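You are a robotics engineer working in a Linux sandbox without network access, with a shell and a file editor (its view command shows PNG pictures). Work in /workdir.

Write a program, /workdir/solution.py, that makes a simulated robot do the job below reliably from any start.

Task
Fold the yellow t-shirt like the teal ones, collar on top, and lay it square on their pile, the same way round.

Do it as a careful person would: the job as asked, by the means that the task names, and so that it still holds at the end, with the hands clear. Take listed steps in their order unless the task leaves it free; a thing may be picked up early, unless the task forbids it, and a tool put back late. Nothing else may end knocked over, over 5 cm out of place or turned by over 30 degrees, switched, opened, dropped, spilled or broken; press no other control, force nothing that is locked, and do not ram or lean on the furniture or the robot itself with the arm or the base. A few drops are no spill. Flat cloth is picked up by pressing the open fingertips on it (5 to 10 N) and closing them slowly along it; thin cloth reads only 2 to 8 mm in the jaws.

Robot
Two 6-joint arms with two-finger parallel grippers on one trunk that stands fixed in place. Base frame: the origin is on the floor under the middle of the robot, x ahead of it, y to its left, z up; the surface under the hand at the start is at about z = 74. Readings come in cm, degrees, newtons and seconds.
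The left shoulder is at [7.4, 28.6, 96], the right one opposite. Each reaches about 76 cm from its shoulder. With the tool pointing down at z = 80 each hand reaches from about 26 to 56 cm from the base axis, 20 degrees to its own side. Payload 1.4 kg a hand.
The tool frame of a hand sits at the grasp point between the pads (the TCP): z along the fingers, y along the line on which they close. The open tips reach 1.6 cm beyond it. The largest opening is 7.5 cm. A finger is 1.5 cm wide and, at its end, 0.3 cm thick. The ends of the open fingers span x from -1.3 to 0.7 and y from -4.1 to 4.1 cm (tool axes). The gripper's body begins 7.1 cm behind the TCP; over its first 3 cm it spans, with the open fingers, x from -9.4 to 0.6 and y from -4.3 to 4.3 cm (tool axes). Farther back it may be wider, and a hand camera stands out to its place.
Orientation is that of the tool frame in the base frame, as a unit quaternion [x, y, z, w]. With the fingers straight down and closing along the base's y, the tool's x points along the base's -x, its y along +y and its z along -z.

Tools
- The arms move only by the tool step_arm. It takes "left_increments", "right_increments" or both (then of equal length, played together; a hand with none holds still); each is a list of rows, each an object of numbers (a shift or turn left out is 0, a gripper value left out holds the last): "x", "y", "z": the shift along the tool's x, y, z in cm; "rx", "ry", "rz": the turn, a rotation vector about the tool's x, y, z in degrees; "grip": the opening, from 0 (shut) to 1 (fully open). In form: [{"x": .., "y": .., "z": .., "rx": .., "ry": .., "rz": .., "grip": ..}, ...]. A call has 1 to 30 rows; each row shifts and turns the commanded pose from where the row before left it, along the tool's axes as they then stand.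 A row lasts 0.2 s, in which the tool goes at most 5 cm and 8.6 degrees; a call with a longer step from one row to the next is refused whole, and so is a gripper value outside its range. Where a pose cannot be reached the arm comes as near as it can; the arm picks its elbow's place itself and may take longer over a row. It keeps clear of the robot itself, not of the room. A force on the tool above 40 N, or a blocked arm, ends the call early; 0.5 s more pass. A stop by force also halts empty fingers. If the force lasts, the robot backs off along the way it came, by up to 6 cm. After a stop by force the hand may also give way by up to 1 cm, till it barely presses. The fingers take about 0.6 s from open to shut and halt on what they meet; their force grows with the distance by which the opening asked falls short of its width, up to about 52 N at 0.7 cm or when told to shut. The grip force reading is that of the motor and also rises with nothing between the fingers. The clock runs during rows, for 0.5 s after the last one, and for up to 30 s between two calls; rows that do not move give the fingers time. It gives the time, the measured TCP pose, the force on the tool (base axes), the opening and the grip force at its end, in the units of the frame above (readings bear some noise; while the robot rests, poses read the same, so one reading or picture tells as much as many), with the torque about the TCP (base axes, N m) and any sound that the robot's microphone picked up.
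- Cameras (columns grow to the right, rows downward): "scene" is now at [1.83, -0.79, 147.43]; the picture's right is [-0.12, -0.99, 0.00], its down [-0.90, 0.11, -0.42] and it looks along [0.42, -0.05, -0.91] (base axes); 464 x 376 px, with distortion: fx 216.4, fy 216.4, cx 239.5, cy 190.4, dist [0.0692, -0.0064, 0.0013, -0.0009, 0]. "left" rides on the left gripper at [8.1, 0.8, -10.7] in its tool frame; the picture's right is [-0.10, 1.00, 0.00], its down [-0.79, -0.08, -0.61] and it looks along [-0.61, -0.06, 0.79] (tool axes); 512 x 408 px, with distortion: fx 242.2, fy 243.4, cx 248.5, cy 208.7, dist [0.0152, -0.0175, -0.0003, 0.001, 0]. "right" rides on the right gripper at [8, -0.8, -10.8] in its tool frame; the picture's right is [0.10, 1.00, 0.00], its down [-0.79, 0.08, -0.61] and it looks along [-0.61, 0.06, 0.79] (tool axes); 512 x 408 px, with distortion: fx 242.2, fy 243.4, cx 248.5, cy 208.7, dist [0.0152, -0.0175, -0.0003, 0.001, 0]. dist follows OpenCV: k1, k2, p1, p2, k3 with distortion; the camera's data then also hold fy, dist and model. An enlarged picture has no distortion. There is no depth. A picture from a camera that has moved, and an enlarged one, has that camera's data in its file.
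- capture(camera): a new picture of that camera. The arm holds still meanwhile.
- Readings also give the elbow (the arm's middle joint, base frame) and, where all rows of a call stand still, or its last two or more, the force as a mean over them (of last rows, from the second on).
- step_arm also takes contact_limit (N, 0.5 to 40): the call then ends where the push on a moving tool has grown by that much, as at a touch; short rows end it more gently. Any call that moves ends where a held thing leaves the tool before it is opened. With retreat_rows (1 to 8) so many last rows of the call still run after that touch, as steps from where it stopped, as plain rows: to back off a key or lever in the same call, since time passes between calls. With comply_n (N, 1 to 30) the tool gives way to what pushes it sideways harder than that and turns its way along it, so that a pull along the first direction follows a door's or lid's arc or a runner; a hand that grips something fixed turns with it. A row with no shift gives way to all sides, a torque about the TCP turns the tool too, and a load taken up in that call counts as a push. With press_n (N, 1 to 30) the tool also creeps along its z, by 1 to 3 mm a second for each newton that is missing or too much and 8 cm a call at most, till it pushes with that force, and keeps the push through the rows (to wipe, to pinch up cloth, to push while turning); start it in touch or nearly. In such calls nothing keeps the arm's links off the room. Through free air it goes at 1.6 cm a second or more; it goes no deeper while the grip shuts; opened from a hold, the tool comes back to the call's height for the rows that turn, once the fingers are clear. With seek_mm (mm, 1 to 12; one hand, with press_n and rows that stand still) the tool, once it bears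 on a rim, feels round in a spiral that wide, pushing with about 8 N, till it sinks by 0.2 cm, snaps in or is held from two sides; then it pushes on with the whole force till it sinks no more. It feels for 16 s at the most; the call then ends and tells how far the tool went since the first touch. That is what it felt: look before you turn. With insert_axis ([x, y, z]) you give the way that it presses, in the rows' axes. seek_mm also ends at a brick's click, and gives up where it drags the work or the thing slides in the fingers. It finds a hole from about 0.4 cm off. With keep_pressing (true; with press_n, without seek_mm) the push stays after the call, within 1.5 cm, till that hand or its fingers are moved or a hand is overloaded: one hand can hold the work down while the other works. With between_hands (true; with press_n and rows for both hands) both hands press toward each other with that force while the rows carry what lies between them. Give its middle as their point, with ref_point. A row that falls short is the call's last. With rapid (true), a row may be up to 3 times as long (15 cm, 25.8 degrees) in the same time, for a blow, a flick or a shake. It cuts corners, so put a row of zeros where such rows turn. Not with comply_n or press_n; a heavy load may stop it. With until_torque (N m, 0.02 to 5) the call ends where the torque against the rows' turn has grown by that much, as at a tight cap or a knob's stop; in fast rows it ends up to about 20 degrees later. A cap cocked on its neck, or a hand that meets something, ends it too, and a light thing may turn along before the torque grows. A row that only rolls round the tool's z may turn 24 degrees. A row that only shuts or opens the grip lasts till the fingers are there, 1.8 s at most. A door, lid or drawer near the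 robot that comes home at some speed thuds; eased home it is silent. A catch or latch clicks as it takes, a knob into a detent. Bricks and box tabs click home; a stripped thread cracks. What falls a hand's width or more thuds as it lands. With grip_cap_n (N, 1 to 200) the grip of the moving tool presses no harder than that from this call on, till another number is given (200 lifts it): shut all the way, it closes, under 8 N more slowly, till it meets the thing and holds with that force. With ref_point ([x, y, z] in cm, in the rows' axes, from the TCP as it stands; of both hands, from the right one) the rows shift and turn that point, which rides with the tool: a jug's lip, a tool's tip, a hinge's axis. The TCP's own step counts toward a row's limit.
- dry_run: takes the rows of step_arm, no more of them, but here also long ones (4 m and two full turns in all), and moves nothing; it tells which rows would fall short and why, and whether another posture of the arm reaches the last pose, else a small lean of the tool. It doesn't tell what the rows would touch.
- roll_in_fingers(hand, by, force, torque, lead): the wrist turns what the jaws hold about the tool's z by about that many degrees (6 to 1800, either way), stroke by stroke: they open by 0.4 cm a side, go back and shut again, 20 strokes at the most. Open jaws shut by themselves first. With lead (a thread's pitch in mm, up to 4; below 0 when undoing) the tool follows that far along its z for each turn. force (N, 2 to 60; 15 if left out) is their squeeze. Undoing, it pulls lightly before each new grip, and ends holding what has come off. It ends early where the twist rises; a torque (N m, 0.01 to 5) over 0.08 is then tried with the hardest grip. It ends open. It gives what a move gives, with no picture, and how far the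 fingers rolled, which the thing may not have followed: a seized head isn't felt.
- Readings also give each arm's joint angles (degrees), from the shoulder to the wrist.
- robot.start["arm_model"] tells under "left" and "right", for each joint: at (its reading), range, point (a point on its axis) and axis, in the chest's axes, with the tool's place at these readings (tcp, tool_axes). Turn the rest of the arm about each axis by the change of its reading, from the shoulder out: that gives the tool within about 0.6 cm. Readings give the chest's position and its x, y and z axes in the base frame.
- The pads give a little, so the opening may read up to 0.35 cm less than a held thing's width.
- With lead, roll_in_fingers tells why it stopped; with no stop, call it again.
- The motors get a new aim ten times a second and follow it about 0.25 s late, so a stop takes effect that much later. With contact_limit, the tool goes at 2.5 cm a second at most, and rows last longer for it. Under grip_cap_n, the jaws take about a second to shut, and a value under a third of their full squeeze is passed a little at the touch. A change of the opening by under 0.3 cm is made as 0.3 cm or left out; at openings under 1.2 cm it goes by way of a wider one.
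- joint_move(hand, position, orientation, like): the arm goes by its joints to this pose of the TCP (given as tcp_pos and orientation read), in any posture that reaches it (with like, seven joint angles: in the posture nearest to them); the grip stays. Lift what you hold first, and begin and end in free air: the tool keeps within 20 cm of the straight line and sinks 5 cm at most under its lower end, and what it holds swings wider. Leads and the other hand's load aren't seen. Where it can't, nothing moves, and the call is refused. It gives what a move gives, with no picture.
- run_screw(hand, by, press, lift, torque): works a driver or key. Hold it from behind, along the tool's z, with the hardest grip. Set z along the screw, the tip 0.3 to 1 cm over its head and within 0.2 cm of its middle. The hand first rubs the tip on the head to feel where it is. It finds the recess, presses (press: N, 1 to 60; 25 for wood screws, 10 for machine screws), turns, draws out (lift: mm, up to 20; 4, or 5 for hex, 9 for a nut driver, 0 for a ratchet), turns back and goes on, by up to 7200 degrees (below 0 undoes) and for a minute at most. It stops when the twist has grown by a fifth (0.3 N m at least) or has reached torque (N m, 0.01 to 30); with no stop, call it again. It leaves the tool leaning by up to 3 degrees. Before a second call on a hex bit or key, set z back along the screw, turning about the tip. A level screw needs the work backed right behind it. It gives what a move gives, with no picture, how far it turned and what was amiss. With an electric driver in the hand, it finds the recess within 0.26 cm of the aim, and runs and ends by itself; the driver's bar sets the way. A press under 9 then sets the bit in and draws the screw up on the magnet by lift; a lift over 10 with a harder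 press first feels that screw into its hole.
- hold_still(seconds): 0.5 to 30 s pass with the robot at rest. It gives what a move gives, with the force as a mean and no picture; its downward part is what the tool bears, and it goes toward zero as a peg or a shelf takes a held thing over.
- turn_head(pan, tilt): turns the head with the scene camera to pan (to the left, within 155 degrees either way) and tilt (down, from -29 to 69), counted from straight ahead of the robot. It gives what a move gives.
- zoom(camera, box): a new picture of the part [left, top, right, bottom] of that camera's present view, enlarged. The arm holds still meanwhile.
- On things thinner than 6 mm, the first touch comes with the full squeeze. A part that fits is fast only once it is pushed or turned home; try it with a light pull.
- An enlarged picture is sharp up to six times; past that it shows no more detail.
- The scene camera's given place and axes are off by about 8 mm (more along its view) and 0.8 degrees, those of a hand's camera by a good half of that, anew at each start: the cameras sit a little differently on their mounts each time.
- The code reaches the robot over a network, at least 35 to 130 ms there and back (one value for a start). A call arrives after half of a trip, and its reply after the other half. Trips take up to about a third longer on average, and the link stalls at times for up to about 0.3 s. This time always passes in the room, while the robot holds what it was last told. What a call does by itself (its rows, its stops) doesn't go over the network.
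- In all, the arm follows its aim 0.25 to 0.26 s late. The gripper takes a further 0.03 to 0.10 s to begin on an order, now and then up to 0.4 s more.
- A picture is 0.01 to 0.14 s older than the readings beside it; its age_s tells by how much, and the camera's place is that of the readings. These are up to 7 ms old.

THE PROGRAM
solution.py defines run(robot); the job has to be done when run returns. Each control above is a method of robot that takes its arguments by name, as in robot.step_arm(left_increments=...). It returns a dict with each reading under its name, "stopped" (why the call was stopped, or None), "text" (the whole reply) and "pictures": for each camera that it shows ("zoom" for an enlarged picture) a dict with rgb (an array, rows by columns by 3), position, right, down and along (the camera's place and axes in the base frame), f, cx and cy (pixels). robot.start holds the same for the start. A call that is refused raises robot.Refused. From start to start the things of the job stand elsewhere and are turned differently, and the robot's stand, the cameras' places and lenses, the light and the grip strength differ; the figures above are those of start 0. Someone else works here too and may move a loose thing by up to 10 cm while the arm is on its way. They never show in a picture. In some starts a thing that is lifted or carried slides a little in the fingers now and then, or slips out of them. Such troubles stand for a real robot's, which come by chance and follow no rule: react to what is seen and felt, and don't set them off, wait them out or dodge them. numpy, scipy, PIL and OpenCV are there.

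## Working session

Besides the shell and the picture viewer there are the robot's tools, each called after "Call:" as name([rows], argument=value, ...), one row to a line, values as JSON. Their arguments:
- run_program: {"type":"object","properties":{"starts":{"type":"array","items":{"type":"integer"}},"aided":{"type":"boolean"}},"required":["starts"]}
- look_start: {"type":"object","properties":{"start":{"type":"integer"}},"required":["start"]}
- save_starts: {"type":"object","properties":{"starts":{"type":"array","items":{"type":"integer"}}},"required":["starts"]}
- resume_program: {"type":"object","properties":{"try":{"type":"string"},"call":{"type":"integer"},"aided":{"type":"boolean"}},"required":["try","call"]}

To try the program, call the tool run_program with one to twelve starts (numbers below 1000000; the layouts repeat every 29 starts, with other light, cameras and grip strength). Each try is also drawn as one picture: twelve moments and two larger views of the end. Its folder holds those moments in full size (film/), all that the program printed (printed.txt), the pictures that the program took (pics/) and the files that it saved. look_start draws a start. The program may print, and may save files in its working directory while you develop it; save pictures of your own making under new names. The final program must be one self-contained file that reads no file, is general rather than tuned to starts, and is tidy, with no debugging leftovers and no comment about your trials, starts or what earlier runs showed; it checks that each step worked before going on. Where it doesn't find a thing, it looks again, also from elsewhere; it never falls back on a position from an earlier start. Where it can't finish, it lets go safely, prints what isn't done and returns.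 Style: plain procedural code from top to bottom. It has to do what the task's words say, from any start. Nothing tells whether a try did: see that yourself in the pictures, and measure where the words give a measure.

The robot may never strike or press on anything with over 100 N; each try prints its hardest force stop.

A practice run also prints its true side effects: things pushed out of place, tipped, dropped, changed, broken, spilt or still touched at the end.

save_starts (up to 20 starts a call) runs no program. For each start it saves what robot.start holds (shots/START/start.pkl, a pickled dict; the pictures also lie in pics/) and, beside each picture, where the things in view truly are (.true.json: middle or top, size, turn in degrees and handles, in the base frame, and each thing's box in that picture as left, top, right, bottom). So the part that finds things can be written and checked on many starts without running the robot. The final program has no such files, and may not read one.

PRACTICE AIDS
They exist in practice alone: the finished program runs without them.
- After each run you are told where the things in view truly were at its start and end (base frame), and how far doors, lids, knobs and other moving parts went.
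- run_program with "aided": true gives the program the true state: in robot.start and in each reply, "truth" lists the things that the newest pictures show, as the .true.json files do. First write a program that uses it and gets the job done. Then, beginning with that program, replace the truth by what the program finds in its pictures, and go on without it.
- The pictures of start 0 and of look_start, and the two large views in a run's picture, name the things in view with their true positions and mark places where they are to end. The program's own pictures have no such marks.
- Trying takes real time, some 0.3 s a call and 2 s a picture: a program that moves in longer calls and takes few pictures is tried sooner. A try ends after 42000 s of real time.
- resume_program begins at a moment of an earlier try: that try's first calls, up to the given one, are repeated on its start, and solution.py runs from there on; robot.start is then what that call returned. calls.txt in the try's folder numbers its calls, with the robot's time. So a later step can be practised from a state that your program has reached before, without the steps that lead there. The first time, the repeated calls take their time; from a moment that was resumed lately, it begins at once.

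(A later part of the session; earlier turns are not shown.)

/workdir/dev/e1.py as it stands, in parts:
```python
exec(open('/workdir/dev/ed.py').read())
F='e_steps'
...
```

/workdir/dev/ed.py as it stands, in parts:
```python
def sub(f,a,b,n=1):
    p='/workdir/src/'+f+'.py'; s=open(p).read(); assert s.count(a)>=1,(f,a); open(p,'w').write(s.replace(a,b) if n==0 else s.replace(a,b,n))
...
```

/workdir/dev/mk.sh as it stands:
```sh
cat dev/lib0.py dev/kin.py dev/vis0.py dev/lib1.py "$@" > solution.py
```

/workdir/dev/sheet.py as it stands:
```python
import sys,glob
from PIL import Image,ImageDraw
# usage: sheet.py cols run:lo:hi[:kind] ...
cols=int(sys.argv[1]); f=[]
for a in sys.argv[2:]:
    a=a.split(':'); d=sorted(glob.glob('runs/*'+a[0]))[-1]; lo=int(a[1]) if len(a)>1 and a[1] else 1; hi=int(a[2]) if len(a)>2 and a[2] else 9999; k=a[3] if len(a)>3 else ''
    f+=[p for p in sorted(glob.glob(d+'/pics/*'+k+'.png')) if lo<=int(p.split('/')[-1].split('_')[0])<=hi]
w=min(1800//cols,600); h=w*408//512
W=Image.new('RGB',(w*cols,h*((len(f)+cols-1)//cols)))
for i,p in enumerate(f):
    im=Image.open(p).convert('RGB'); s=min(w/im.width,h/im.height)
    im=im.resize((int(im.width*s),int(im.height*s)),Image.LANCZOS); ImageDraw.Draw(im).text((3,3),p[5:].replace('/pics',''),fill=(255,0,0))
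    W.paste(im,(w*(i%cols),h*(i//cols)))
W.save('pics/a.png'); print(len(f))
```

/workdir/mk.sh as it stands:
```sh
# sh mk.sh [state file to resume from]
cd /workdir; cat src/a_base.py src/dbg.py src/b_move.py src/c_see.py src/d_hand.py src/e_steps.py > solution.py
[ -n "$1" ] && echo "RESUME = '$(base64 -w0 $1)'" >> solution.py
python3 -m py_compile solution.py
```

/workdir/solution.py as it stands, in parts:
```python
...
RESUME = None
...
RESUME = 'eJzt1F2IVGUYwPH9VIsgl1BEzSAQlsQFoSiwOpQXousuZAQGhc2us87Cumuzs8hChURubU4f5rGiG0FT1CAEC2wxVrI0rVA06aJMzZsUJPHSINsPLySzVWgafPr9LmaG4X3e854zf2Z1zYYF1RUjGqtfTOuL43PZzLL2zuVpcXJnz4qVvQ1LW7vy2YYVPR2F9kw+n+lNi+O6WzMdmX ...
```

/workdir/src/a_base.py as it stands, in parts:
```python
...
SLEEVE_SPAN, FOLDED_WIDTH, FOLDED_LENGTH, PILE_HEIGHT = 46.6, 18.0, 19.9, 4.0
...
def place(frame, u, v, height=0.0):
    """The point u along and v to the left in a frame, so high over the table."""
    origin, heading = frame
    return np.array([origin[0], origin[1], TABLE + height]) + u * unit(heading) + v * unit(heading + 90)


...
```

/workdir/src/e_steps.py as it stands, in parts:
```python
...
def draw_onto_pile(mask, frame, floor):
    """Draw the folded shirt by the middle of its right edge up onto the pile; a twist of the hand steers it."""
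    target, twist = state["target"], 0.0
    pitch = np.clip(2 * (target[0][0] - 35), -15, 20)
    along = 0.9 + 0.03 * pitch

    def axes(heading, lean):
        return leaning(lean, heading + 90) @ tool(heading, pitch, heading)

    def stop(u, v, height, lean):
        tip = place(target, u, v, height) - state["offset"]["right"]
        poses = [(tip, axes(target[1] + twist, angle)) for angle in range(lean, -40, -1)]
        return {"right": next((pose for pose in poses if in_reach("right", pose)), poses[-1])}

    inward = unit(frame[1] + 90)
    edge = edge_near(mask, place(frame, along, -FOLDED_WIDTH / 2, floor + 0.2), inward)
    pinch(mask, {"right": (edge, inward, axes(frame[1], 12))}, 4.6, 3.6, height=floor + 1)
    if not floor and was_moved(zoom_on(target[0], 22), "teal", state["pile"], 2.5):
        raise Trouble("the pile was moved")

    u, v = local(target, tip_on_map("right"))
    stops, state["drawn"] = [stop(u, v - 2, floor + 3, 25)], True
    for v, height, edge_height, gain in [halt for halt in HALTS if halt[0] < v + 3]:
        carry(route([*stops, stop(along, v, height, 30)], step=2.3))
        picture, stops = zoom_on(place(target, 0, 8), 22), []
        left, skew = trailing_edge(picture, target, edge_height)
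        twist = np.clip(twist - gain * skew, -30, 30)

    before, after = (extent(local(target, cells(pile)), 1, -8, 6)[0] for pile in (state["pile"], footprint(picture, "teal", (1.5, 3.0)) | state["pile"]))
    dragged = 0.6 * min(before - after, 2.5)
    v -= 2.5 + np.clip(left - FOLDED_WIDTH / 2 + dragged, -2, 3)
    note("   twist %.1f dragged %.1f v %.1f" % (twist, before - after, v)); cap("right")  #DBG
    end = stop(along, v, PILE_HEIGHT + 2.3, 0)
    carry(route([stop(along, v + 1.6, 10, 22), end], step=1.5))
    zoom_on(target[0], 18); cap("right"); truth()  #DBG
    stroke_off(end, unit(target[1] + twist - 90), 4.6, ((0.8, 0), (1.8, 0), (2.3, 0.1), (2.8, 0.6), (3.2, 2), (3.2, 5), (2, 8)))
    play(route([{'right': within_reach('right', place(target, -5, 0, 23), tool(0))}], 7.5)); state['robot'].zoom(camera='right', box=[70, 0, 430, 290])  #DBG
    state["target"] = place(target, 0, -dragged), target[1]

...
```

```bash
cd /workdir; ls runs | tail -20; cat dev/l3.sh; sh dev/l3.sh $(ls runs | tail -8)
```

```text
023_start26
023_start6
024_start21
024_start6
025_start6
026_start6
027_start74
027_start85
028_start74
029_start74
030_start74
031_start85
032_start85
033_start74
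034_start107
034_start113
034_start114
034_start122
035_start122
036_start113
for r in "$@"; do echo "## $r"; grep "widths\|   half\|   hem\|packet length\|trailing\|twist\|laid\|TROUBLE\|  > \|share 0.[0-7]" runs/$r/log.txt | sed "s/array//g;s/np.float64//g;s/\(\.[0-9]\)[0-9][0-9][0-9]*/\1/g;s/  */ /g" | uniq | cut -c1-130; done
## 032_start85
## 033_start74
 trailing v 23.2 turn 7.4 near -11.4 far 7.8
 trailing v 15.9 turn 1.3 near -10.8 far 9.0
 trailing v 10.8 turn 1.8 near -11.1 far 8.3
 twist -13.0 dragged 0.5 v -7.3
 laid -1.5 -0.1 0.4 ((18.4), (17.7))
## 034_start107
 widths [([-15.3, 9.4]), ([-15. , 9.3]), ([-15. , 8.7]), ([-17.9, 8.7])]
 widths [([-9.7, 9.4]), ([-9.3, 9.4]), ([-8.9, 9. ]), ([-9. , 8.7])]
 half [27.6 -0.5 74. ] 0.3 length 39.1 width 18.0
 hem 19.9 aside 1.5 [-7.9 11.3] [-8.6 9.0]
 packet length 19.1 width 18.9
 trailing v 24.2 turn 2.6 near -8.5 far 11.4
 trailing v 16.8 turn -5.5 near -7.7 far 11.4
 trailing v 11.9 turn -0.2 near -8.3 far 11.0
 twist 2.3 dragged 0.5 v -8.2
 laid 1.2 -0.6 -5.7 ((17.9), (20.1))
## 034_start113
 widths [([-15.3, 9.8]), ([-15.2, 9.3]), ([-15.2, 8.9]), ([-19.1, 9. ])]
 widths [([-9.7, 9.8]), ([-9.4, 9.5]), ([-9.1, 9.2]), ([-8.9, 9. ])]
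 half [27.2 -1.7 74. ] 4.8 length 39.4 width 18.4
 hem 21.7 aside 0.0 [-9.5 9.8] [-8.9 9.1]
 packet length 18.6 width 18.8
 trailing v 25.2 turn 4.6 near -7.8 far 9.6
 trailing v 17.4 turn 1.7 near -8.2 far 10.1
 trailing v 12.6 turn 3.8 near -8.6 far 9.5
 twist -12.2 dragged 0.0 v -8.2
 laid 1.1 -0.8 -2.3 ((17.9), (20.0))
## 034_start114
 widths [([-14.8, 8.9]), ([-14.7, 8.8]), ([-14.6, 8.9]), ([-17.7, 9.1])]
 widths [([-9. , 8.9]), ([-9. , 9.1]), ([-8.9, 9. ]), ([-9.1, 9. ])]
 half [27.6 -0.4 74. ] 1.3 length 39.1 width 17.7
 hem 19.9 aside -0.7 [-9.7 8.7] [-8.8 9.2]
 packet length 18.6 width 18.3
 trailing v 23.4 turn 2.1 near -8.9 far 9.5
 trailing v 16.3 turn 1.5 near -8.4 far 9.8
 trailing v 12.5 turn 3.3 near -8.3 far 9.6
 twist -8.1 dragged 0.0 v -8.2
 laid 0.4 -1.5 -2.5 ((18.3), (20.6))
## 034_start122
 widths [([-14.8, 9.1]), ([-14.3, 9. ]), ([-14. , 8.8]), ([-14.5, 9.3])]
 widths [([-9.9, 9.8]), ([-9.6, 9.3]), ([-9. , 9.1]), ([-8.9, 8.4])]
 half [27.1 -3. 74. ] 9.6 length 37.1 width 18.0
 hem 19.1 aside -0.3 [-9.8 9.6] [-8.3 8.7 ]
 packet length 17.2 width 18.8
## 035_start122
 widths [([-15.1, 8.4]), ([-14.9, 8.2]), ([-14.7, 8.3]), ([-17.5, 9. ])]
 widths [([-9.3, 6.6]), ([-9.1, 7.1]), ([-9. , 7.6]), ([-9.3, 8.2])]
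## 036_start113
 half [27.2 -1.7 74. ] 4.9 length 39.4 width 18.4
 hem 22.0 aside 0.3 [-9.7 9.6] [-8.9 9.1]
 packet length 18.7 width 18.9
 trailing v 25.1 turn 7.4 near -7.8 far 8.3
 trailing v 17.2 turn 2.6 near -8.2 far 9.4
 trailing v 12.8 turn 2.3 near -8.2 far 9.1
 twist -14.9 dragged 0.3 v -8.2
 laid 1.5 -0.8 -4.7 ((18.1), (20.2))
```

```bash
cd /workdir; tail -42 runs/036_start113/log.txt | cut -c1-260; ls runs/036_start113 runs/036_start113/pics | head -100; cat dev/p.py
```

```text
 1161 124.8 slide r [24.57 -4.94 79.42] err [-0.1   0.   -0.07] 0.2deg F [1.8, 1.3, -0.1] gap 7.49 0.1 
== step 4 at 124.8
 1167 128.4 park r [ 29.81 -55.27  90.91] err [-0.19 -0.27 -0.09] 0.3deg F [-2.1, 1.2, -1.2] gap 7.49 0.1 
   pile [ 26.9 -29.4  74. ] 2.3 seen 0.76 excess 0.6
   packet [26.2 -4.6 74. ] 8.1 seen 0.76 excess 0.5
   truth {'centre': [25.8, -4.1, 75.2], 'top_z': 77.4, 'own_corners': [[33.9, 3.7, 74.7], [35.8, -8.7, 74.8], [25.8, -0.6, 75.1], [29.3, -3.8, 74.5]], 'neck': [33.6, -2.0, 74.6]}
   truth {'centre': [26.3, -28.8, 77.0], 'size': [18.0, 19.9, 2.0], 'yaw': -87.0}
   truth {'centre': [25.7, -28.4, 75.0], 'size': [18.0, 19.9, 2.0], 'yaw': -90.0}
 1176 132.1 press_on r [ 26.79 -12.04  79.1 ] err [ 0.21 -0.02  0.4 ] 0.4deg F [0.2, 0.6, 0.9] gap 4.61 0.1 
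   locate right [ 1.59 -0.28 -0.74 -6.54  0.37 -4.42] share 1.00 178 [-0.04  0.07 -0.04]
 1187 133.8 press_on r [ 26.25 -12.29  74.8 ] err [0.02 0.01 0.05] 0.3deg F [0.2, -0.7, 1.9] gap 4.61 0.1 
 1202 135.0 press_on r [ 26.06 -12.2   74.48] err [-0.18  0.09 -0.27] 0.4deg F [1.3, -0.9, 7.8] gap 4.61 0.0 
 1232 136.9 pinch r [25.02 -9.97 74.7 ] err [-0.65 -0.09  0.78] 2.2deg F [-0.2, -1.6, 6.7] gap 0.65 28.0 
 1270 139.0 carry r [ 26.15 -17.13  82.65] err [ 0.13 -0.03  0.15] 0.6deg F [0.5, -0.3, -1.5] gap 0.61 27.2 
   trailing v 25.1 turn 7.4 near -7.8 far 8.3
   truth {'centre': [26.0, -12.4, 77.5], 'top_z': 84.6, 'own_corners': [[34.1, -5.5, 74.7], [34.9, -17.4, 79.5], [26.1, -9.7, 74.9], [29.5, -13.0, 74.6]], 'neck': [34.3, -12.0, 75.7]}
   truth {'centre': [26.3, -28.8, 77.0], 'size': [18.0, 19.9, 2.0], 'yaw': -87.0}
   truth {'centre': [25.7, -28.4, 75.0], 'size': [18.0, 19.9, 2.0], 'yaw': -90.0}
 1298 140.6 carry r [ 26.48 -25.21  84.63] err [ 0.13 -0.12  0.13] 0.5deg F [-1.2, 0.9, 0.7] gap 0.61 26.6 
   trailing v 17.2 turn 2.6 near -8.2 far 9.4
   truth {'centre': [26.9, -19.7, 79.1], 'top_z': 86.5, 'own_corners': [[35.6, -13.9, 74.7], [34.9, -26.0, 81.2], [27.7, -16.7, 76.9], [30.3, -19.4, 77.8]], 'neck': [35.0, -20.4, 77.6]}
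   truth {'centre': [26.3, -28.8, 77.0], 'size': [18.0, 19.9, 2.0], 'yaw': -87.0}
   truth {'centre': [25.7, -28.4, 75.0], 'size': [18.0, 19.9, 2.0], 'yaw': -90.0}
 1328 142.0 carry r [ 26.54 -31.63  84.88] err [-0.08  0.16 -0.12] 0.4deg F [-1.1, 0.8, -0.2] gap 0.61 26.7 
   trailing v 12.8 turn 2.3 near -8.2 far 9.1
   truth {'centre': [27.5, -24.9, 80.3], 'top_z': 86.8, 'own_corners': [[36.4, -19.7, 75.4], [34.8, -32.2, 81.4], [28.8, -21.6, 79.8], [30.9, -24.6, 79.8]], 'neck': [35.5, -26.1, 79.0]}
   truth {'centre': [26.3, -29.9, 77.0], 'size': [18.0, 19.9, 2.0], 'yaw': -90.0}
   truth {'centre': [25.7, -28.5, 75.0], 'size': [18.0, 19.9, 2.0], 'yaw': -90.0}
   twist -14.9 dragged 0.3 v -8.2
 1381 144.3 carry r [ 26.84 -37.06  80.52] err [-0.    0.22  0.22] 0.8deg F [1.7, -0.3, 0.4] gap 0.61 26.2 
   truth {'centre': [28.1, -29.4, 79.3], 'top_z': 82.7, 'own_corners': [[36.8, -23.8, 76.4], [36.1, -36.4, 79.3], [29.4, -26.4, 79.9], [31.4, -29.5, 78.7]], 'neck': [37.1, -30.3, 78.7]}
   truth {'centre': [26.2, -31.3, 77.0], 'size': [18.0, 19.9, 2.0], 'yaw': -94.0}
   truth {'centre': [25.8, -29.1, 75.0], 'size': [18.0, 19.9, 2.0], 'yaw': -92.0}
 1422 146.5 stroke_off r [ 26.3  -39.04  88.11] err [-0.1   0.19 -0.19] 0.6deg F [1.6, -0.6, 0.2] gap 4.61 0.0 
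 1424 147.7 draw_onto_pile r [ 22.82 -29.63  96.97] err [ 0.18 -0.04 -0.03] 0.3deg F [-1.0, 0.5, -1.5] gap 7.49 0.1 
== step 4 at 147.7
 1428 149.8 park r [ 29.88 -55.06  90.89] err [-0.12 -0.06 -0.11] 0.6deg F [-1.7, 2.0, -1.3] gap 7.49 0.0 
   packet [ 29.2 -30.3  74. ] -2.4 seen 0.93 excess 0.5
   truth {'centre': [28.1, -29.4, 79.1], 'top_z': 81.5, 'own_corners': [[36.7, -23.8, 76.4], [36.4, -36.6, 78.8], [29.4, -26.4, 79.9], [31.4, -29.5, 78.7]], 'neck': [37.2, -30.1, 78.5]}
   truth {'centre': [26.2, -31.3, 77.0], 'size': [18.0, 19.9, 2.0], 'yaw': -94.0}
   truth {'centre': [25.8, -29.1, 75.0], 'size': [18.0, 19.9, 2.0], 'yaw': -92.0}
   laid 1.5 -0.8 -4.7 (np.float64(18.169784030049783), np.float64(20.20613112083571))
runs/036_start113:
calls.txt
film
film.png
k01_loc.pkl
k02_loc.pkl
k03_loc.pkl
k04_loc.pkl
log.txt
pics
printed.txt
solution.py
state_089.7_3.z
state_110.2_3.z
state_110.2_4.z
state_124.8_4.z
state_147.7_4.z

runs/036_start113/pics:
098_scene.json
098_scene.png
099_zoom.json
099_zoom.png
101_zoom.json
101_zoom.png
102_left.json
102_left.png
103_right.json
103_right.png
107_left.json
107_left.png
108_right.json
108_right.png
110_left.json
110_left.png
111_right.json
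111_right.png
114_zoom.json
114_zoom.png
115_left.json
115_left.png
116_right.json
116_right.png
118_zoom.json
118_zoom.png
119_left.json
119_left.png
120_right.json
120_right.png
124_scene.json
124_scene.png
125_zoom.json
125_zoom.png
127_scene.json
127_scene.png
128_zoom.json
128_zoom.png
129_scene.json
129_scene.png
130_zoom.json
130_zoom.png
132_zoom.json
132_zoom.png
133_right.json
133_right.png
137_right.json
137_right.png
139_right.json
139_right.png
143_scene.json
143_scene.png
144_zoom.json
144_zoom.png
145_scene.json
145_scene.png
146_zoom.json
146_zoom.png
148_zoom.json
148_zoom.png
149_right.json
149_right.png
152_right.json
152_right.png
155_right.json
155_right.png
156_zoom.json
156_zoom.png
158_zoom.json
158_zoom.png
160_zoom.json
160_zoom.png
162_zoom.json
162_zoom.png
163_right.json
163_right.png
166_zoom.json
166_zoom.png
167_right.json
167_right.png
170_zoom.json
# top views in the pile's frame: p.py run:lo:hi[:z] ...
exec(open('/workdir/dev/h.py').read())
import re
ims=[]
for a in sys.argv[1:]:
    a=a.split(':'); d=sorted(glob.glob('runs/*'+a[0]))[-1]; lo,hi=int(a[1]),int(a[2]); z=float(a[3]) if len(a)>3 else 4.5
    m=re.findall(r'pile \[ *(\S+) +(\S+) +\S+ *\] (\S+)',open(d+'/log.txt').read())[-1]; fr=(np.array([float(m[0]),float(m[1]),74]),float(m[2]))
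    fs=sorted(glob.glob(d+'/pics/*zoom.png')); fs=fs[lo:hi or None] if lo<0 else [p for p in fs if lo<=int(p.split('/')[-1][:3])<=hi]
    for p in fs:
        pic=load(p); s=9; U,V=np.meshgrid(16-np.arange(32*s)/s,35-np.arange(49*s)/s,indexing='ij')
        P=fr[0]+U[...,None]*unit(fr[1])+V[...,None]*unit(fr[1]+90)+z*UP
        uv=project(pic,P).astype('f4'); im=cv2.remap(pic['rgb'],uv[...,0],uv[...,1],cv2.INTER_CUBIC)
        for u in (-10,0,10): im[(16-u)*s,::4]=(0,0,255)
        for v in (-9,0,9,18,27): im[::4,(35-v)*s]=(0,0,255)
        cv2.putText(im,d[5:]+' '+p.split('/')[-1][:3],(2,12),0,.4,(255,0,0)); ims.append(im)
while len(ims)%4: ims.append(ims[0]*0)
cv2.imwrite('pics/a.png',np.vstack([np.hstack(ims[i:i+4]) for i in range(0,len(ims),4)])[...,::-1])
```

```bash
cd /workdir; python3 - <<'E'
import cv2,numpy as np,glob
d='runs/036_start113/pics/'
ims=[]
for n in ['156_zoom','158_zoom','160_zoom','162_zoom','166_zoom','170_zoom']:
    im=cv2.imread(d+n+'.png'); im=cv2.resize(im,(620,480)); ims.append(im)
cv2.imwrite('pics/a.png',np.vstack([np.hstack(ims[:3]),np.hstack(ims[3:])]))
E
```

```text
(no output)
```

View /workdir/pics/a.png

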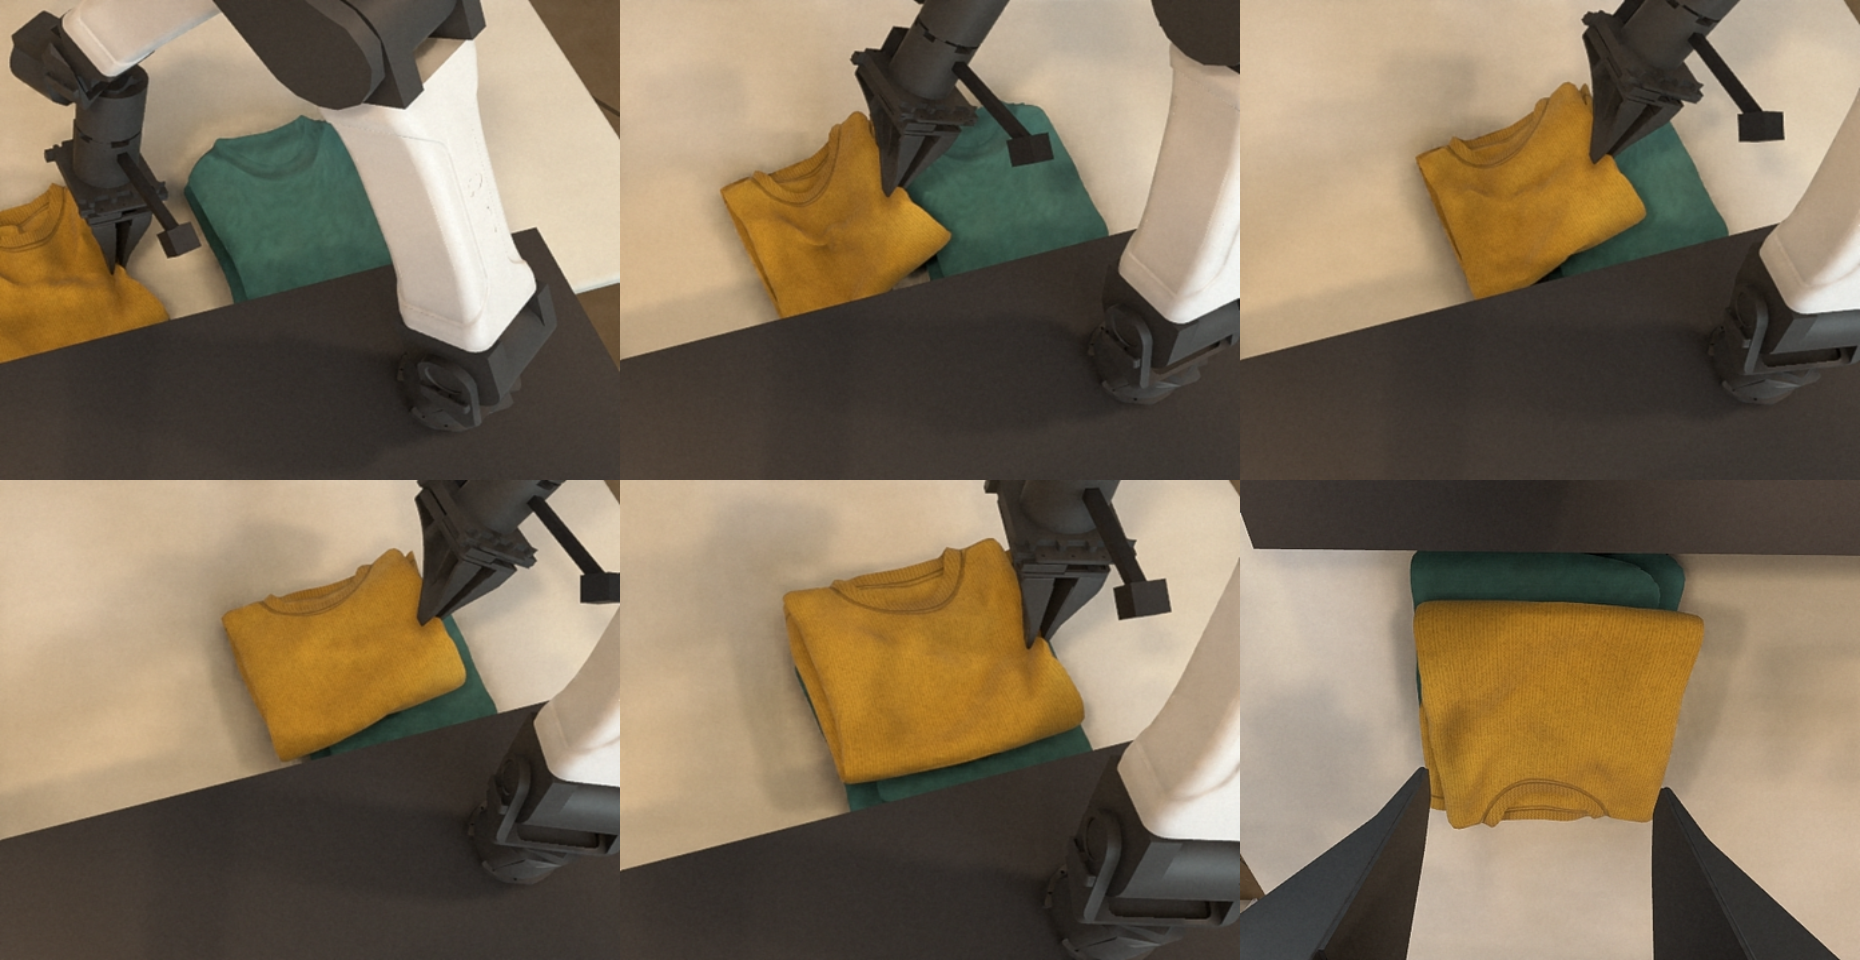

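View /workdir/runs/036_start113/film.png

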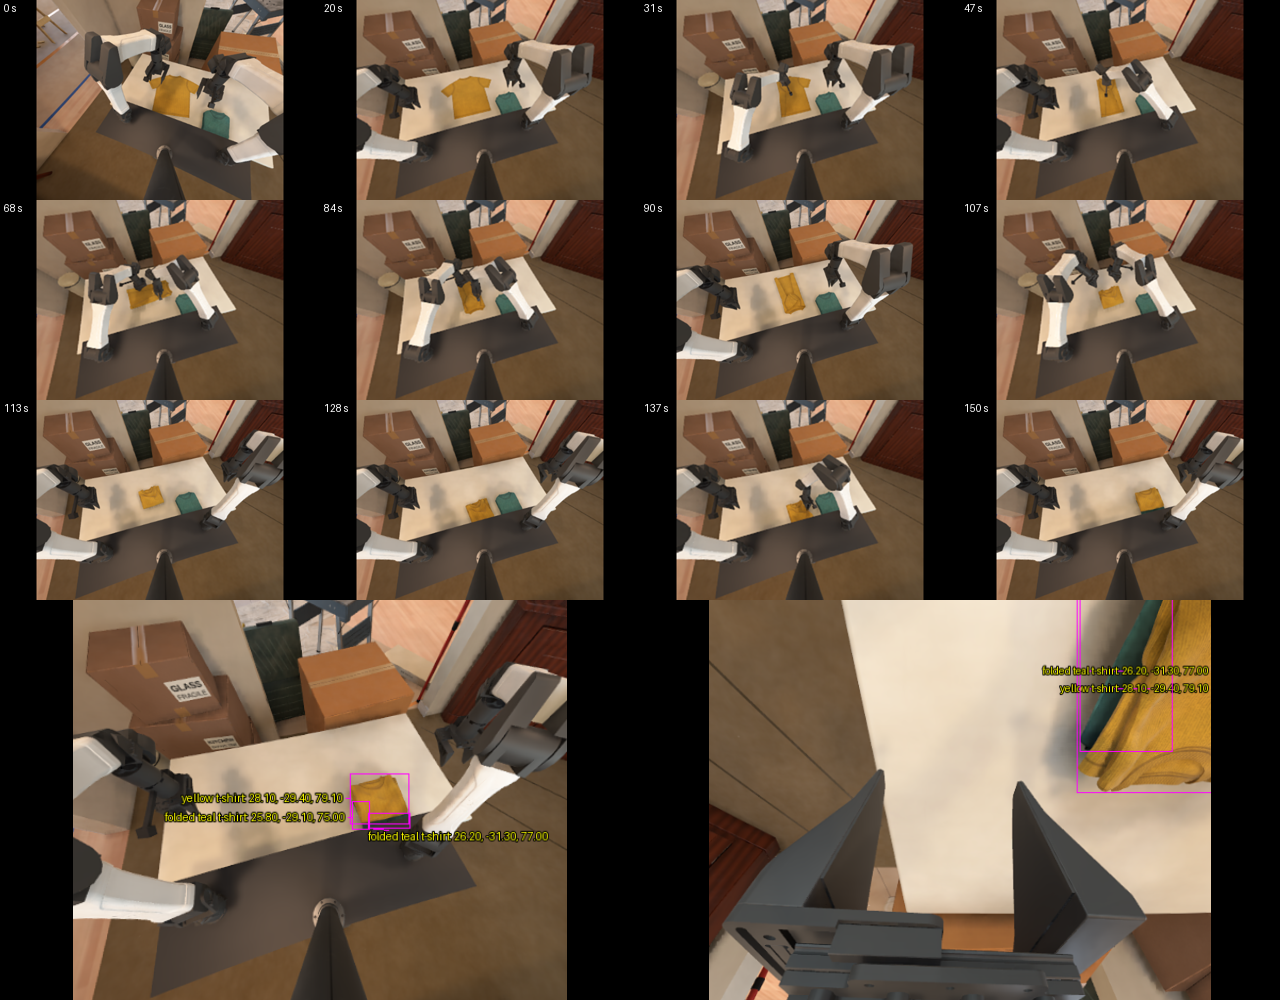

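```bash
cd /workdir; for r in 033_start74 034_start107 034_start113 034_start114 030_start74 031_start85; do echo "## $r"; awk '/== step 4/{n++} n>=2' runs/$r/log.txt | grep -v "75.0\], 'size'" | grep "truth\|carry\|pinch\|press_on\|laid\|pile\|packet\|draw" | sed "s/'own_corners.*//;s/'size.*2.0\],//;s/   truth {'centre':/T/" | cut -c1-100 | tail -32; done
```

```text
## 033_start74
   packet [ 43.2 -31.9  74. ] -35.4 seen 0.92 excess 0.9
T [42.1, -31.9, 79.4], 'top_z': 82.3, 
T [44.0, -33.9, 77.0],  'yaw': -125.0}
   laid -1.5 -0.1 0.4 (np.float64(18.481085113494856), np.float64(17.76946721762131))
## 034_start107
   pile [ 37.2 -55.7  74. ] -30.1 seen 0.97 excess 0.6
   packet [ 49.3 -33.2  74. ] -30.2 seen 0.91 excess 0.2
 1590 127.1 press_on r [ 45.32 -39.52  79.02] err [-0.11  0.04  0.32] 0.2deg F [0.1, -0.2, 0.6] gap 
 1607 128.8 press_on r [ 45.78 -40.42  74.68] err [ 0.03 -0.02  0.1 ] 0.2deg F [-2.0, 1.1, 0.3] gap 
 1630 130.0 press_on r [ 45.78 -40.28  74.42] err [ 0.04  0.12 -0.16] 0.4deg F [-0.9, 0.1, 7.3] gap 
 1675 131.9 pinch r [ 46.97 -38.19  74.48] err [-0.05  0.12  0.59] 0.7deg F [-0.2, -1.8, 6.7] gap 0.
 1731 133.9 carry r [ 43.79 -45.75  82.36] err [ 0.05 -0.11 -0.14] 0.6deg F [-0.1, 0.2, 0.0] gap 0.6
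 1778 135.6 carry r [ 39.65 -52.45  84.33] err [-0.08  0.11 -0.17] 0.3deg F [-1.6, 2.1, -1.0] gap 0.
 1822 137.2 carry r [ 36.41 -58.34  85.12] err [0.03 0.02 0.12] 0.4deg F [-2.1, 2.6, -0.7] gap 0.68 
 1877 139.3 carry r [ 33.69 -62.94  80.25] err [ 0.07  0.18 -0.05] 0.9deg F [1.1, -1.2, 0.6] gap 0.6
 1928 142.9 draw_onto_pile r [ 32.94 -53.12  97.13] err [0.03 0.08 0.13] 0.5deg F [1.8, -1.4, 0.9] g
   packet [ 37.9 -57.1  74. ] -35.8 seen 0.83 excess 1.0
   laid 1.2 -0.6 -5.7 (np.float64(17.978219578773846), np.float64(20.148351317538353))
## 034_start113
   pile [ 26.9 -29.4  74. ] 2.1 seen 0.76 excess 0.7
   packet [27.1 -4.9 74. ] 4.3 seen 0.85 excess 0.4
 1550 131.8 press_on r [ 27.21 -12.35  79.19] err [0.27 0.   0.49] 0.1deg F [-0.6, -0.6, 0.4] gap 4.
 1566 133.6 press_on r [ 26.8  -12.56  74.9 ] err [0.03 0.04 0.15] 0.1deg F [0.7, -1.1, 1.8] gap 4.6
 1595 134.8 press_on r [ 26.65 -12.42  74.49] err [-0.11  0.18 -0.26] 0.3deg F [3.4, -1.7, 9.2] gap 
 1644 136.7 pinch r [ 25.77 -10.23  74.73] err [-0.56 -0.1   0.89] 2.1deg F [-0.3, -2.3, 5.2] gap 0.
 1694 138.8 carry r [ 26.25 -17.    82.52] err [-0.01  0.01  0.02] 0.7deg F [0.1, 0.3, -1.6] gap 0.6
 1735 140.4 carry r [ 26.7  -25.18  84.56] err [ 0.15 -0.17  0.06] 0.6deg F [1.4, 0.0, -0.4] gap 0.6
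 1778 141.9 carry r [ 26.65 -31.51  84.82] err [-0.14  0.19 -0.18] 0.2deg F [-0.8, 1.3, -0.5] gap 0.
 1840 144.3 carry r [ 26.96 -37.02  80.42] err [-0.02  0.17  0.12] 0.9deg F [-0.1, -0.6, 0.9] gap 0.
 1889 147.7 draw_onto_pile r [ 22.81 -29.67  97.01] err [ 0.18 -0.11  0.01] 0.2deg F [1.0, 0.1, 0.4]
   packet [ 28.7 -30.1  74. ] -0.2 seen 0.91 excess 0.7
   laid 1.1 -0.8 -2.3 (np.float64(17.907180030758433), np.float64(20.00299043621869))
## 034_start114
   pile [ 40.5 -44.7  74. ] 37.7 seen 1.00 excess 0.6
   packet [ 24.5 -24.3  74. ] 36.2 seen 0.75 excess 0.3
 1338 108.6 press_on r [ 29.8  -29.33  78.7 ] err [0.14 0.06 0.  ] 0.5deg F [-0.7, -0.1, 0.8] gap 4.
 1357 110.4 press_on r [ 29.12 -30.57  74.72] err [ 0.09 -0.    0.03] 0.3deg F [-1.5, 0.8, 1.3] gap 
 1377 111.6 press_on r [ 29.14 -30.53  74.56] err [ 0.11  0.03 -0.13] 0.3deg F [-0.2, 0.2, 11.0] gap
 1434 113.9 pinch r [ 27.99 -28.57  74.55] err [ 0.28 -0.12  0.75] 0.3deg F [1.1, -2.3, 9.3] gap 0.8
 1488 115.8 carry r [ 33.19 -35.41  82.95] err [ 0.11 -0.18  0.45] 0.3deg F [-2.3, 0.1, -0.4] gap 0.
 1528 117.4 carry r [ 38.13 -41.82  84.63] err [ 0.17 -0.25  0.13] 0.7deg F [-2.5, 1.7, 0.1] gap 0.8
 1564 118.8 carry r [ 41.99 -46.86  85.09] err [-0.07  0.01  0.09] 0.5deg F [0.3, -0.7, -0.2] gap 0.
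 1641 121.0 carry r [ 45.11 -50.94  80.18] err [-0.31  0.28 -0.12] 1.2deg F [1.8, -0.3, -0.3] gap 0.
 1694 124.4 draw_onto_pile r [ 36.68 -47.44  97.  ] err [0.15 0.3  0.  ] 0.3deg F [0.9, -0.5, -0.4] 
   packet [ 41.7 -45.6  74. ] 35.1 seen 0.80 excess 2.6
   laid 0.4 -1.5 -2.5 (np.float64(18.33021574102419), np.float64(20.672811637776466))
## 030_start74
   laid [ 0.1 -0.9] 3.8 seen 0.84 excess 0.9
T [43.1, -33.3, 79.5], 'top_z': 82.2, 
T [43.8, -33.8, 77.0],  'yaw': -128.0}
## 031_start85
```

```bash
cd /workdir; cat dev/ed.py; python3 - <<'E'
exec(open('dev/ed.py').read())
sub('e_steps','''    along = 0.9 + 0.03 * pitch
''','''    along = 0.03 * pitch
''')
sub('e_steps','place(frame, along, -FOLDED_WIDTH / 2, floor + 0.2)','place(frame, along + 0.9, -FOLDED_WIDTH / 2, floor + 0.2)')
sub('e_steps','dragged, -2, 3)','dragged, -2, 2.6)')
E
sh mk.sh; python3 dev/mock.py 0 2>&1 | tail -5
```

```text
def sub(f,a,b,n=1):
    p='/workdir/src/'+f+'.py'; s=open(p).read(); assert s.count(a)>=1,(f,a); open(p,'w').write(s.replace(a,b) if n==0 else s.replace(a,b,n))
def func(f,name,new):
    import re
    p='/workdir/src/'+f+'.py'; s=open(p).read(); a=s.index('def '+name+'('); m=re.search(r'\n\n\n(?=\S)',s[a:]); b=a+m.start() if m else len(s.rstrip())
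    open(p,'w').write(s[:a]+new.strip('\n')+s[b:])
0 stage 4 clock 122 cpu 7.9 [-0.3 -2.2] -0.2 
```

```bash
cd /workdir; grep -n "along = \|along + 0.9\|dragged, -2" src/e_steps.py; grep -c "^RESUME = '" solution.py; ls runs | tail -3
```

```text
186:    along = np.linspace(near + 2.5, far - 4, 10)
196:    along = 0.03 * pitch
207:    edge = edge_near(mask, place(frame, along + 0.9, -FOLDED_WIDTH / 2, floor + 0.2), inward)
222:    v -= 2.5 + np.clip(left - FOLDED_WIDTH / 2 + dragged, -2, 2.6)
0
034_start122
035_start122
036_start113
```

Call:
run_program(starts=[101,109,116,127,151,132], aided=false)

```text
start 101: the program ran to its end; ended at 102 s after 121 calls; force stops 0; side effects: none; picture: runs/037_start101/film.png
truly, at the start (base frame, cm): yellow t-shirt middle [40.2, -8.7, 74.2], its own corners (two of the hem, then the upper outer ends) [[17.4, -20.1, 74.2], [22.5, 9.6, 74.2], [54.0, 12.3, 74.3], [46.3, -33.1, 74.3]], the middle of its top edge [57.9, -11.7, 74.2], 100% lying open; folded teal t-shirt middle [28.5, -54.8, 77.0], turned -85.0 degrees; folded teal t-shirt middle [27.9, -54.3, 75.0], turned -88.0 degrees
truly, at the end (base frame, cm): yellow t-shirt middle [40.2, -8.7, 74.2], its own corners (two of the hem, then the upper outer ends) [[17.4, -20.1, 74.2], [22.5, 9.6, 74.2], [54.0, 12.3, 74.3], [46.3, -33.1, 74.3]], the middle of its top edge [57.9, -11.7, 74.2], 100% lying open; folded teal t-shirt middle [28.5, -54.8, 77.0], turned -85.0 degrees; folded teal t-shirt middle [27.9, -54.3, 75.0], turned -88.0 degrees
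While finding the shirts: the pile is not in view
While finding the shirts: the pile is not in view
While finding the shirts: the pile is not in view
While finding the shirts: the pile is not in view
While finding the shirts: the pile is not in view
While finding the shirts: the pile is not in view
While finding the shirts: the pile is not in view
While finding the shirts: the pile is not in view
Not done: finding the shirts, folding the left side, folding the right side, folding it in half, laying it on the pile

start 109: the program ran to its end; ended at 137 s after 151 calls; force stops 0; side effects: none; picture: runs/037_start109/film.png
truly, at the start (base frame, cm): yellow t-shirt middle [39.4, 7.5, 74.2], its own corners (two of the hem, then the upper outer ends) [[16.7, -4.0, 74.2], [21.7, 25.7, 74.2], [53.2, 28.5, 74.3], [45.5, -16.9, 74.3]], the middle of its top edge [57.1, 4.5, 74.2], 100% lying open; folded teal t-shirt middle [27.2, -39.6, 77.0], turned -95.0 degrees; folded teal t-shirt middle [26.5, -39.1, 75.0], turned -98.0 degrees
truly, at the end (base frame, cm): yellow t-shirt middle [26.5, -40.5, 79.5], its own corners (two of the hem, then the upper outer ends) [[35.3, -35.0, 78.6], [33.2, -46.6, 78.6], [28.8, -38.7, 79.7], [30.0, -41.7, 79.3]], the middle of its top edge [35.7, -42.3, 78.7], 27% lying open; folded teal t-shirt middle [27.0, -40.9, 77.0], turned -96.0 degrees; folded teal t-shirt middle [26.5, -39.3, 75.0], turned -98.0 degrees

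start 116: the program ran to its end; ended at 140 s after 152 calls; force stops 0; side effects: none; picture: runs/037_start116/film.png
truly, at the start (base frame, cm): yellow t-shirt middle [38.7, -2.0, 74.2], its own corners (two of the hem, then the upper outer ends) [[19.0, -18.1, 74.2], [17.4, 11.9, 74.2], [47.5, 21.5, 74.3], [50.0, -24.4, 74.3]], the middle of its top edge [56.7, -1.0, 74.2], 100% lying open; folded teal t-shirt middle [31.7, -46.2, 77.0], turned -122.0 degrees; folded teal t-shirt middle [30.9, -45.1, 75.0], turned -125.0 degrees
truly, at the end (base frame, cm): yellow t-shirt middle [29.8, -45.6, 79.6], its own corners (two of the hem, then the upper outer ends) [[40.1, -46.1, 78.8], [31.7, -53.2, 78.2], [32.9, -46.5, 78.5], [36.4, -41.6, 79.0]], the middle of its top edge [36.5, -51.1, 78.7], 27% lying open; folded teal t-shirt middle [30.7, -47.8, 77.0], turned -123.0 degrees; folded teal t-shirt middle [30.6, -45.5, 75.0], turned -125.0 degrees

start 127: the program ran to its end; ended at 141 s after 151 calls; force stops 0; side effects: none; picture: runs/037_start127/film.png
truly, at the start (base frame, cm): yellow t-shirt middle [52.8, 6.9, 74.2], its own corners (two of the hem, then the upper outer ends) [[33.2, -9.3, 74.2], [31.5, 20.8, 74.2], [61.6, 30.5, 74.3], [64.2, -15.5, 74.3]], the middle of its top edge [70.8, 7.9, 74.2], 100% lying open; folded teal t-shirt middle [48.8, -38.6, 77.0], turned -93.0 degrees; folded teal t-shirt middle [48.2, -38.1, 75.0], turned -96.0 degrees
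truly, at the end (base frame, cm): yellow t-shirt middle [47.3, -38.3, 79.3], its own corners (two of the hem, then the upper outer ends) [[57.0, -34.0, 78.8], [53.3, -45.6, 78.5], [50.6, -36.1, 80.4], [52.2, -37.8, 78.7]], the middle of its top edge [56.4, -40.5, 78.8], 28% lying open; folded teal t-shirt middle [48.8, -39.4, 77.0], turned -94.0 degrees; folded teal t-shirt middle [48.2, -38.2, 75.0], turned -96.0 degrees

start 151: the program ran to its end; ended at 144 s after 151 calls; force stops 0; side effects: none; picture: runs/037_start151/film.png
truly, at the start (base frame, cm): yellow t-shirt middle [50.0, -5.0, 74.2], its own corners (two of the hem, then the upper outer ends) [[27.2, -16.3, 74.2], [32.3, 13.3, 74.2], [63.9, 16.0, 74.3], [56.0, -29.4, 74.3]], the middle of its top edge [67.7, -8.1, 74.2], 100% lying open; folded teal t-shirt middle [44.4, -46.3, 77.0], turned -61.0 degrees; folded teal t-shirt middle [43.5, -46.2, 75.0], turned -63.0 degrees
truly, at the end (base frame, cm): yellow t-shirt middle [43.8, -47.5, 79.4], its own corners (two of the hem, then the upper outer ends) [[49.1, -37.9, 78.8], [52.7, -49.8, 78.6], [45.7, -43.3, 79.0], [46.7, -48.3, 79.1]], the middle of its top edge [51.9, -43.3, 78.8], 28% lying open; folded teal t-shirt middle [45.0, -47.2, 77.0], turned -61.0 degrees; folded teal t-shirt middle [43.6, -46.4, 75.0], turned -64.0 degrees

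start 132: the program ran to its end; ended at 146 s after 153 calls; force stops 0; side effects: none; picture: runs/037_start132/film.png
truly, at the start (base frame, cm): yellow t-shirt middle [46.6, 10.5, 74.2], its own corners (two of the hem, then the upper outer ends) [[22.5, 2.7, 74.2], [31.9, 31.3, 74.2], [63.5, 29.2, 74.3], [49.0, -14.5, 74.3]], the middle of its top edge [63.8, 4.9, 74.2], 100% lying open; folded teal t-shirt middle [44.7, -32.7, 77.0], turned -126.0 degrees; folded teal t-shirt middle [43.9, -31.6, 75.0], turned -129.0 degrees
truly, at the end (base frame, cm): yellow t-shirt middle [42.1, -31.7, 79.5], its own corners (two of the hem, then the upper outer ends) [[52.5, -31.5, 78.7], [44.5, -41.4, 78.7], [45.4, -30.4, 80.3], [46.9, -26.5, 79.3]], the middle of its top edge [49.0, -37.9, 78.8], 28% lying open; folded teal t-shirt middle [43.8, -34.0, 77.0], turned -124.0 degrees; folded teal t-shirt middle [43.5, -32.1, 75.0], turned -128.0 degrees
```

```bash
cd /workdir; head -12 runs/037_start101/log.txt | cut -c1-140; sh dev/l3.sh 037_start109 037_start116 037_start127 037_start151 037_start132; python3 dev/sheet.py 3 037_start101:0:12
```

```text
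== step 0 at 1.1
    9   3.5 park l [32.82 33.   91.13] err [-0.18 -0.    0.13] 0.3deg F [-1.1, -0.9, 0.7] gap 7.49 0.0 
    9   3.5 park r [ 29.81 -55.13  91.07] err [-0.19 -0.13  0.07] 0.4deg F [-1.1, 1.4, 0.1] gap 7.49 0.2 
   pile [ 26.8 -53.1  74. ] 7.4 seen 0.55 excess 0.3
   18   6.7 park r [ 30.12 -13.83  91.04] err [0.12 0.17 0.04] 0.4deg F [-1.0, -0.6, -0.7] gap 7.49 0.0 
   27   9.5 park r [ 40.03 -45.24  91.07] err [ 0.03 -0.24  0.07] 0.5deg F [-2.7, 0.7, -0.4] gap 7.49 0.0 
   pile [ 26.8 -53.   74. ] 7.7 seen 0.48 excess 0.5
TROUBLE finding the shirts the pile is not in view
   40  12.6 let_go l [32.94 32.97 91.77] err [ 0.09 -0.01 -0.16] 0.3deg F [-0.2, 0.1, -1.2] gap 3.5 0.2 
   40  12.6 let_go r [ 40.03 -45.11  91.77] err [ 0.02  0.08 -0.11] 0.1deg F [-1.0, 0.4, -0.9] gap 3.5 0.1 
   44  14.2 park r [ 32.77 -28.84  91.16] err [-0.23  0.16  0.16] 0.4deg F [1.1, 0.3, 0.4] gap 3.5 0.1 
== step 0 at 14.2
## 037_start109
 widths [([-15.1, 8.8]), ([-14.9, 9. ]), ([-14.7, 9. ]), ([-17.4, 8.9])]
 widths [([-9.1, 7.7]), ([-9. , 8.3]), ([-8.9, 8.6]), ([-9.2, 9.1])]
 half [26.1 -1.3 74. ] 2.3 length 39.3 width 17.7
 hem 21.1 aside -1.1 [-9.9 7.0] [-9.1 9.5]
 packet length 18.7 width 17.8
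 trailing v 23.7 turn 3.4 near -9.6 far 9.8
 trailing v 16.0 turn -4.5 near -8.4 far 10.7
 trailing v 11.5 turn -2.4 near -8.9 far 9.7
 twist 2.9 dragged 0.3 v -7.8
 laid -0.4 -1.6 -3.0 ((18.6), (19.2))
## 037_start116
 widths [([-15.2, 7.9]), ([-15.2, 7.9]), ([-15. , 7.9]), ([-17.3, 7.8])]
 widths [([-9.3, 7.2]), ([-9. , 7.7]), ([-9. , 8.1]), ([-9.2, 9.1])]
 half [27.5 -0. 74. ] 6.0 length 39.5 width 17.3
 locate left [ -1.06 1.65 0.02 2.73 -10.43 -0.43] share 0.60 73 [0.09 0.07 0.08]
 hem 21.3 aside -0.0 [-8.7 7.7] [-9.2 9.3]
 packet length 18.5 width 17.2
 trailing v 24.0 turn 8.6 near -11.1 far 7.6
 trailing v 16.1 turn 0.0 near -9.9 far 9.0
 trailing v 11.4 turn -0.4 near -10.4 far 8.6
 twist -10.7 dragged 1.9 v -7.8
 laid -0.7 -0.4 -1.8 ((18.0), (17.9))
## 037_start127
 widths [([-15.2, 7.5]), ([-14.9, 8. ]), ([-14.8, 8.1]), ([-17.6, 8.8])]
 widths [([-9.1, 7.9]), ([-9. , 8.5]), ([-8.9, 8.7]), ([-9.2, 9.1])]
 half [26.9 -1.2 74. ] 5.8 length 39.2 width 17.6
 hem 20.2 aside 2.4 [-6.4 10.4] [-9.2 9.4]
 packet length 19.6 width 17.6
 trailing v 24.2 turn 2.7 near -10.1 far 9.7
 trailing v 16.5 turn -2.3 near -9.3 far 10.1
 trailing v 12.0 turn -1.8 near -9.5 far 9.7
 twist 0.9 dragged 0.3 v -7.8
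 laid -0.3 -0.4 -7.5 ((18.9), (19.0))
## 037_start151
 widths [([-15.2, 7. ]), ([-15.1, 7.7]), ([-15. , 8.1]), ([-17.6, 8.9])]
 widths [([-9.1, 7.5]), ([-9.2, 7.9]), ([-8.9, 8.3]), ([-9. , 8.9])]
 half [26.4 0.6 74. ] -1.5 length 39.2 width 17.3
 hem 22.3 aside 0.9 [-8.0 8.8] [-9.0 9.0]
 packet length 18.1 width 17.4
 trailing v 23.1 turn 4.7 near -11.1 far 7.6
 trailing v 16.1 turn -1.5 near -9.8 far 8.5
 trailing v 12.5 turn 0.0 near -9.2 far 8.6
 twist -4.6 dragged 0.1 v -7.8
 laid -0.2 -0.8 2.6 ((18.9), (20.1))
## 037_start132
 widths [([-15.2, 8.1]), ([-14.9, 8.2]), ([-14.6, 8.5]), ([-16.7, 9. ])]
 widths [([-7.5, 9.1]), ([-7.5, 9.2]), ([-7.7, 9.1]), ([-8.2, 9.1])]
 half [26.8 2.7 74. ] 2.7 length 39.0 width 17.1
 hem 19.7 aside 0.3 [-8.4 8.5] [-8.6 9.0]
 packet length 18.9 width 17.1
 trailing v 23.3 turn 2.8 near -10.6 far 8.5
 trailing v 15.6 turn -3.1 near -9.9 far 8.9
 trailing v 11.1 turn 2.2 near -10.9 far 7.6
 twist -3.0 dragged 1.5 v -7.8
 laid -0.9 -0.1 0.5 ((17.8), (17.9))
11
```

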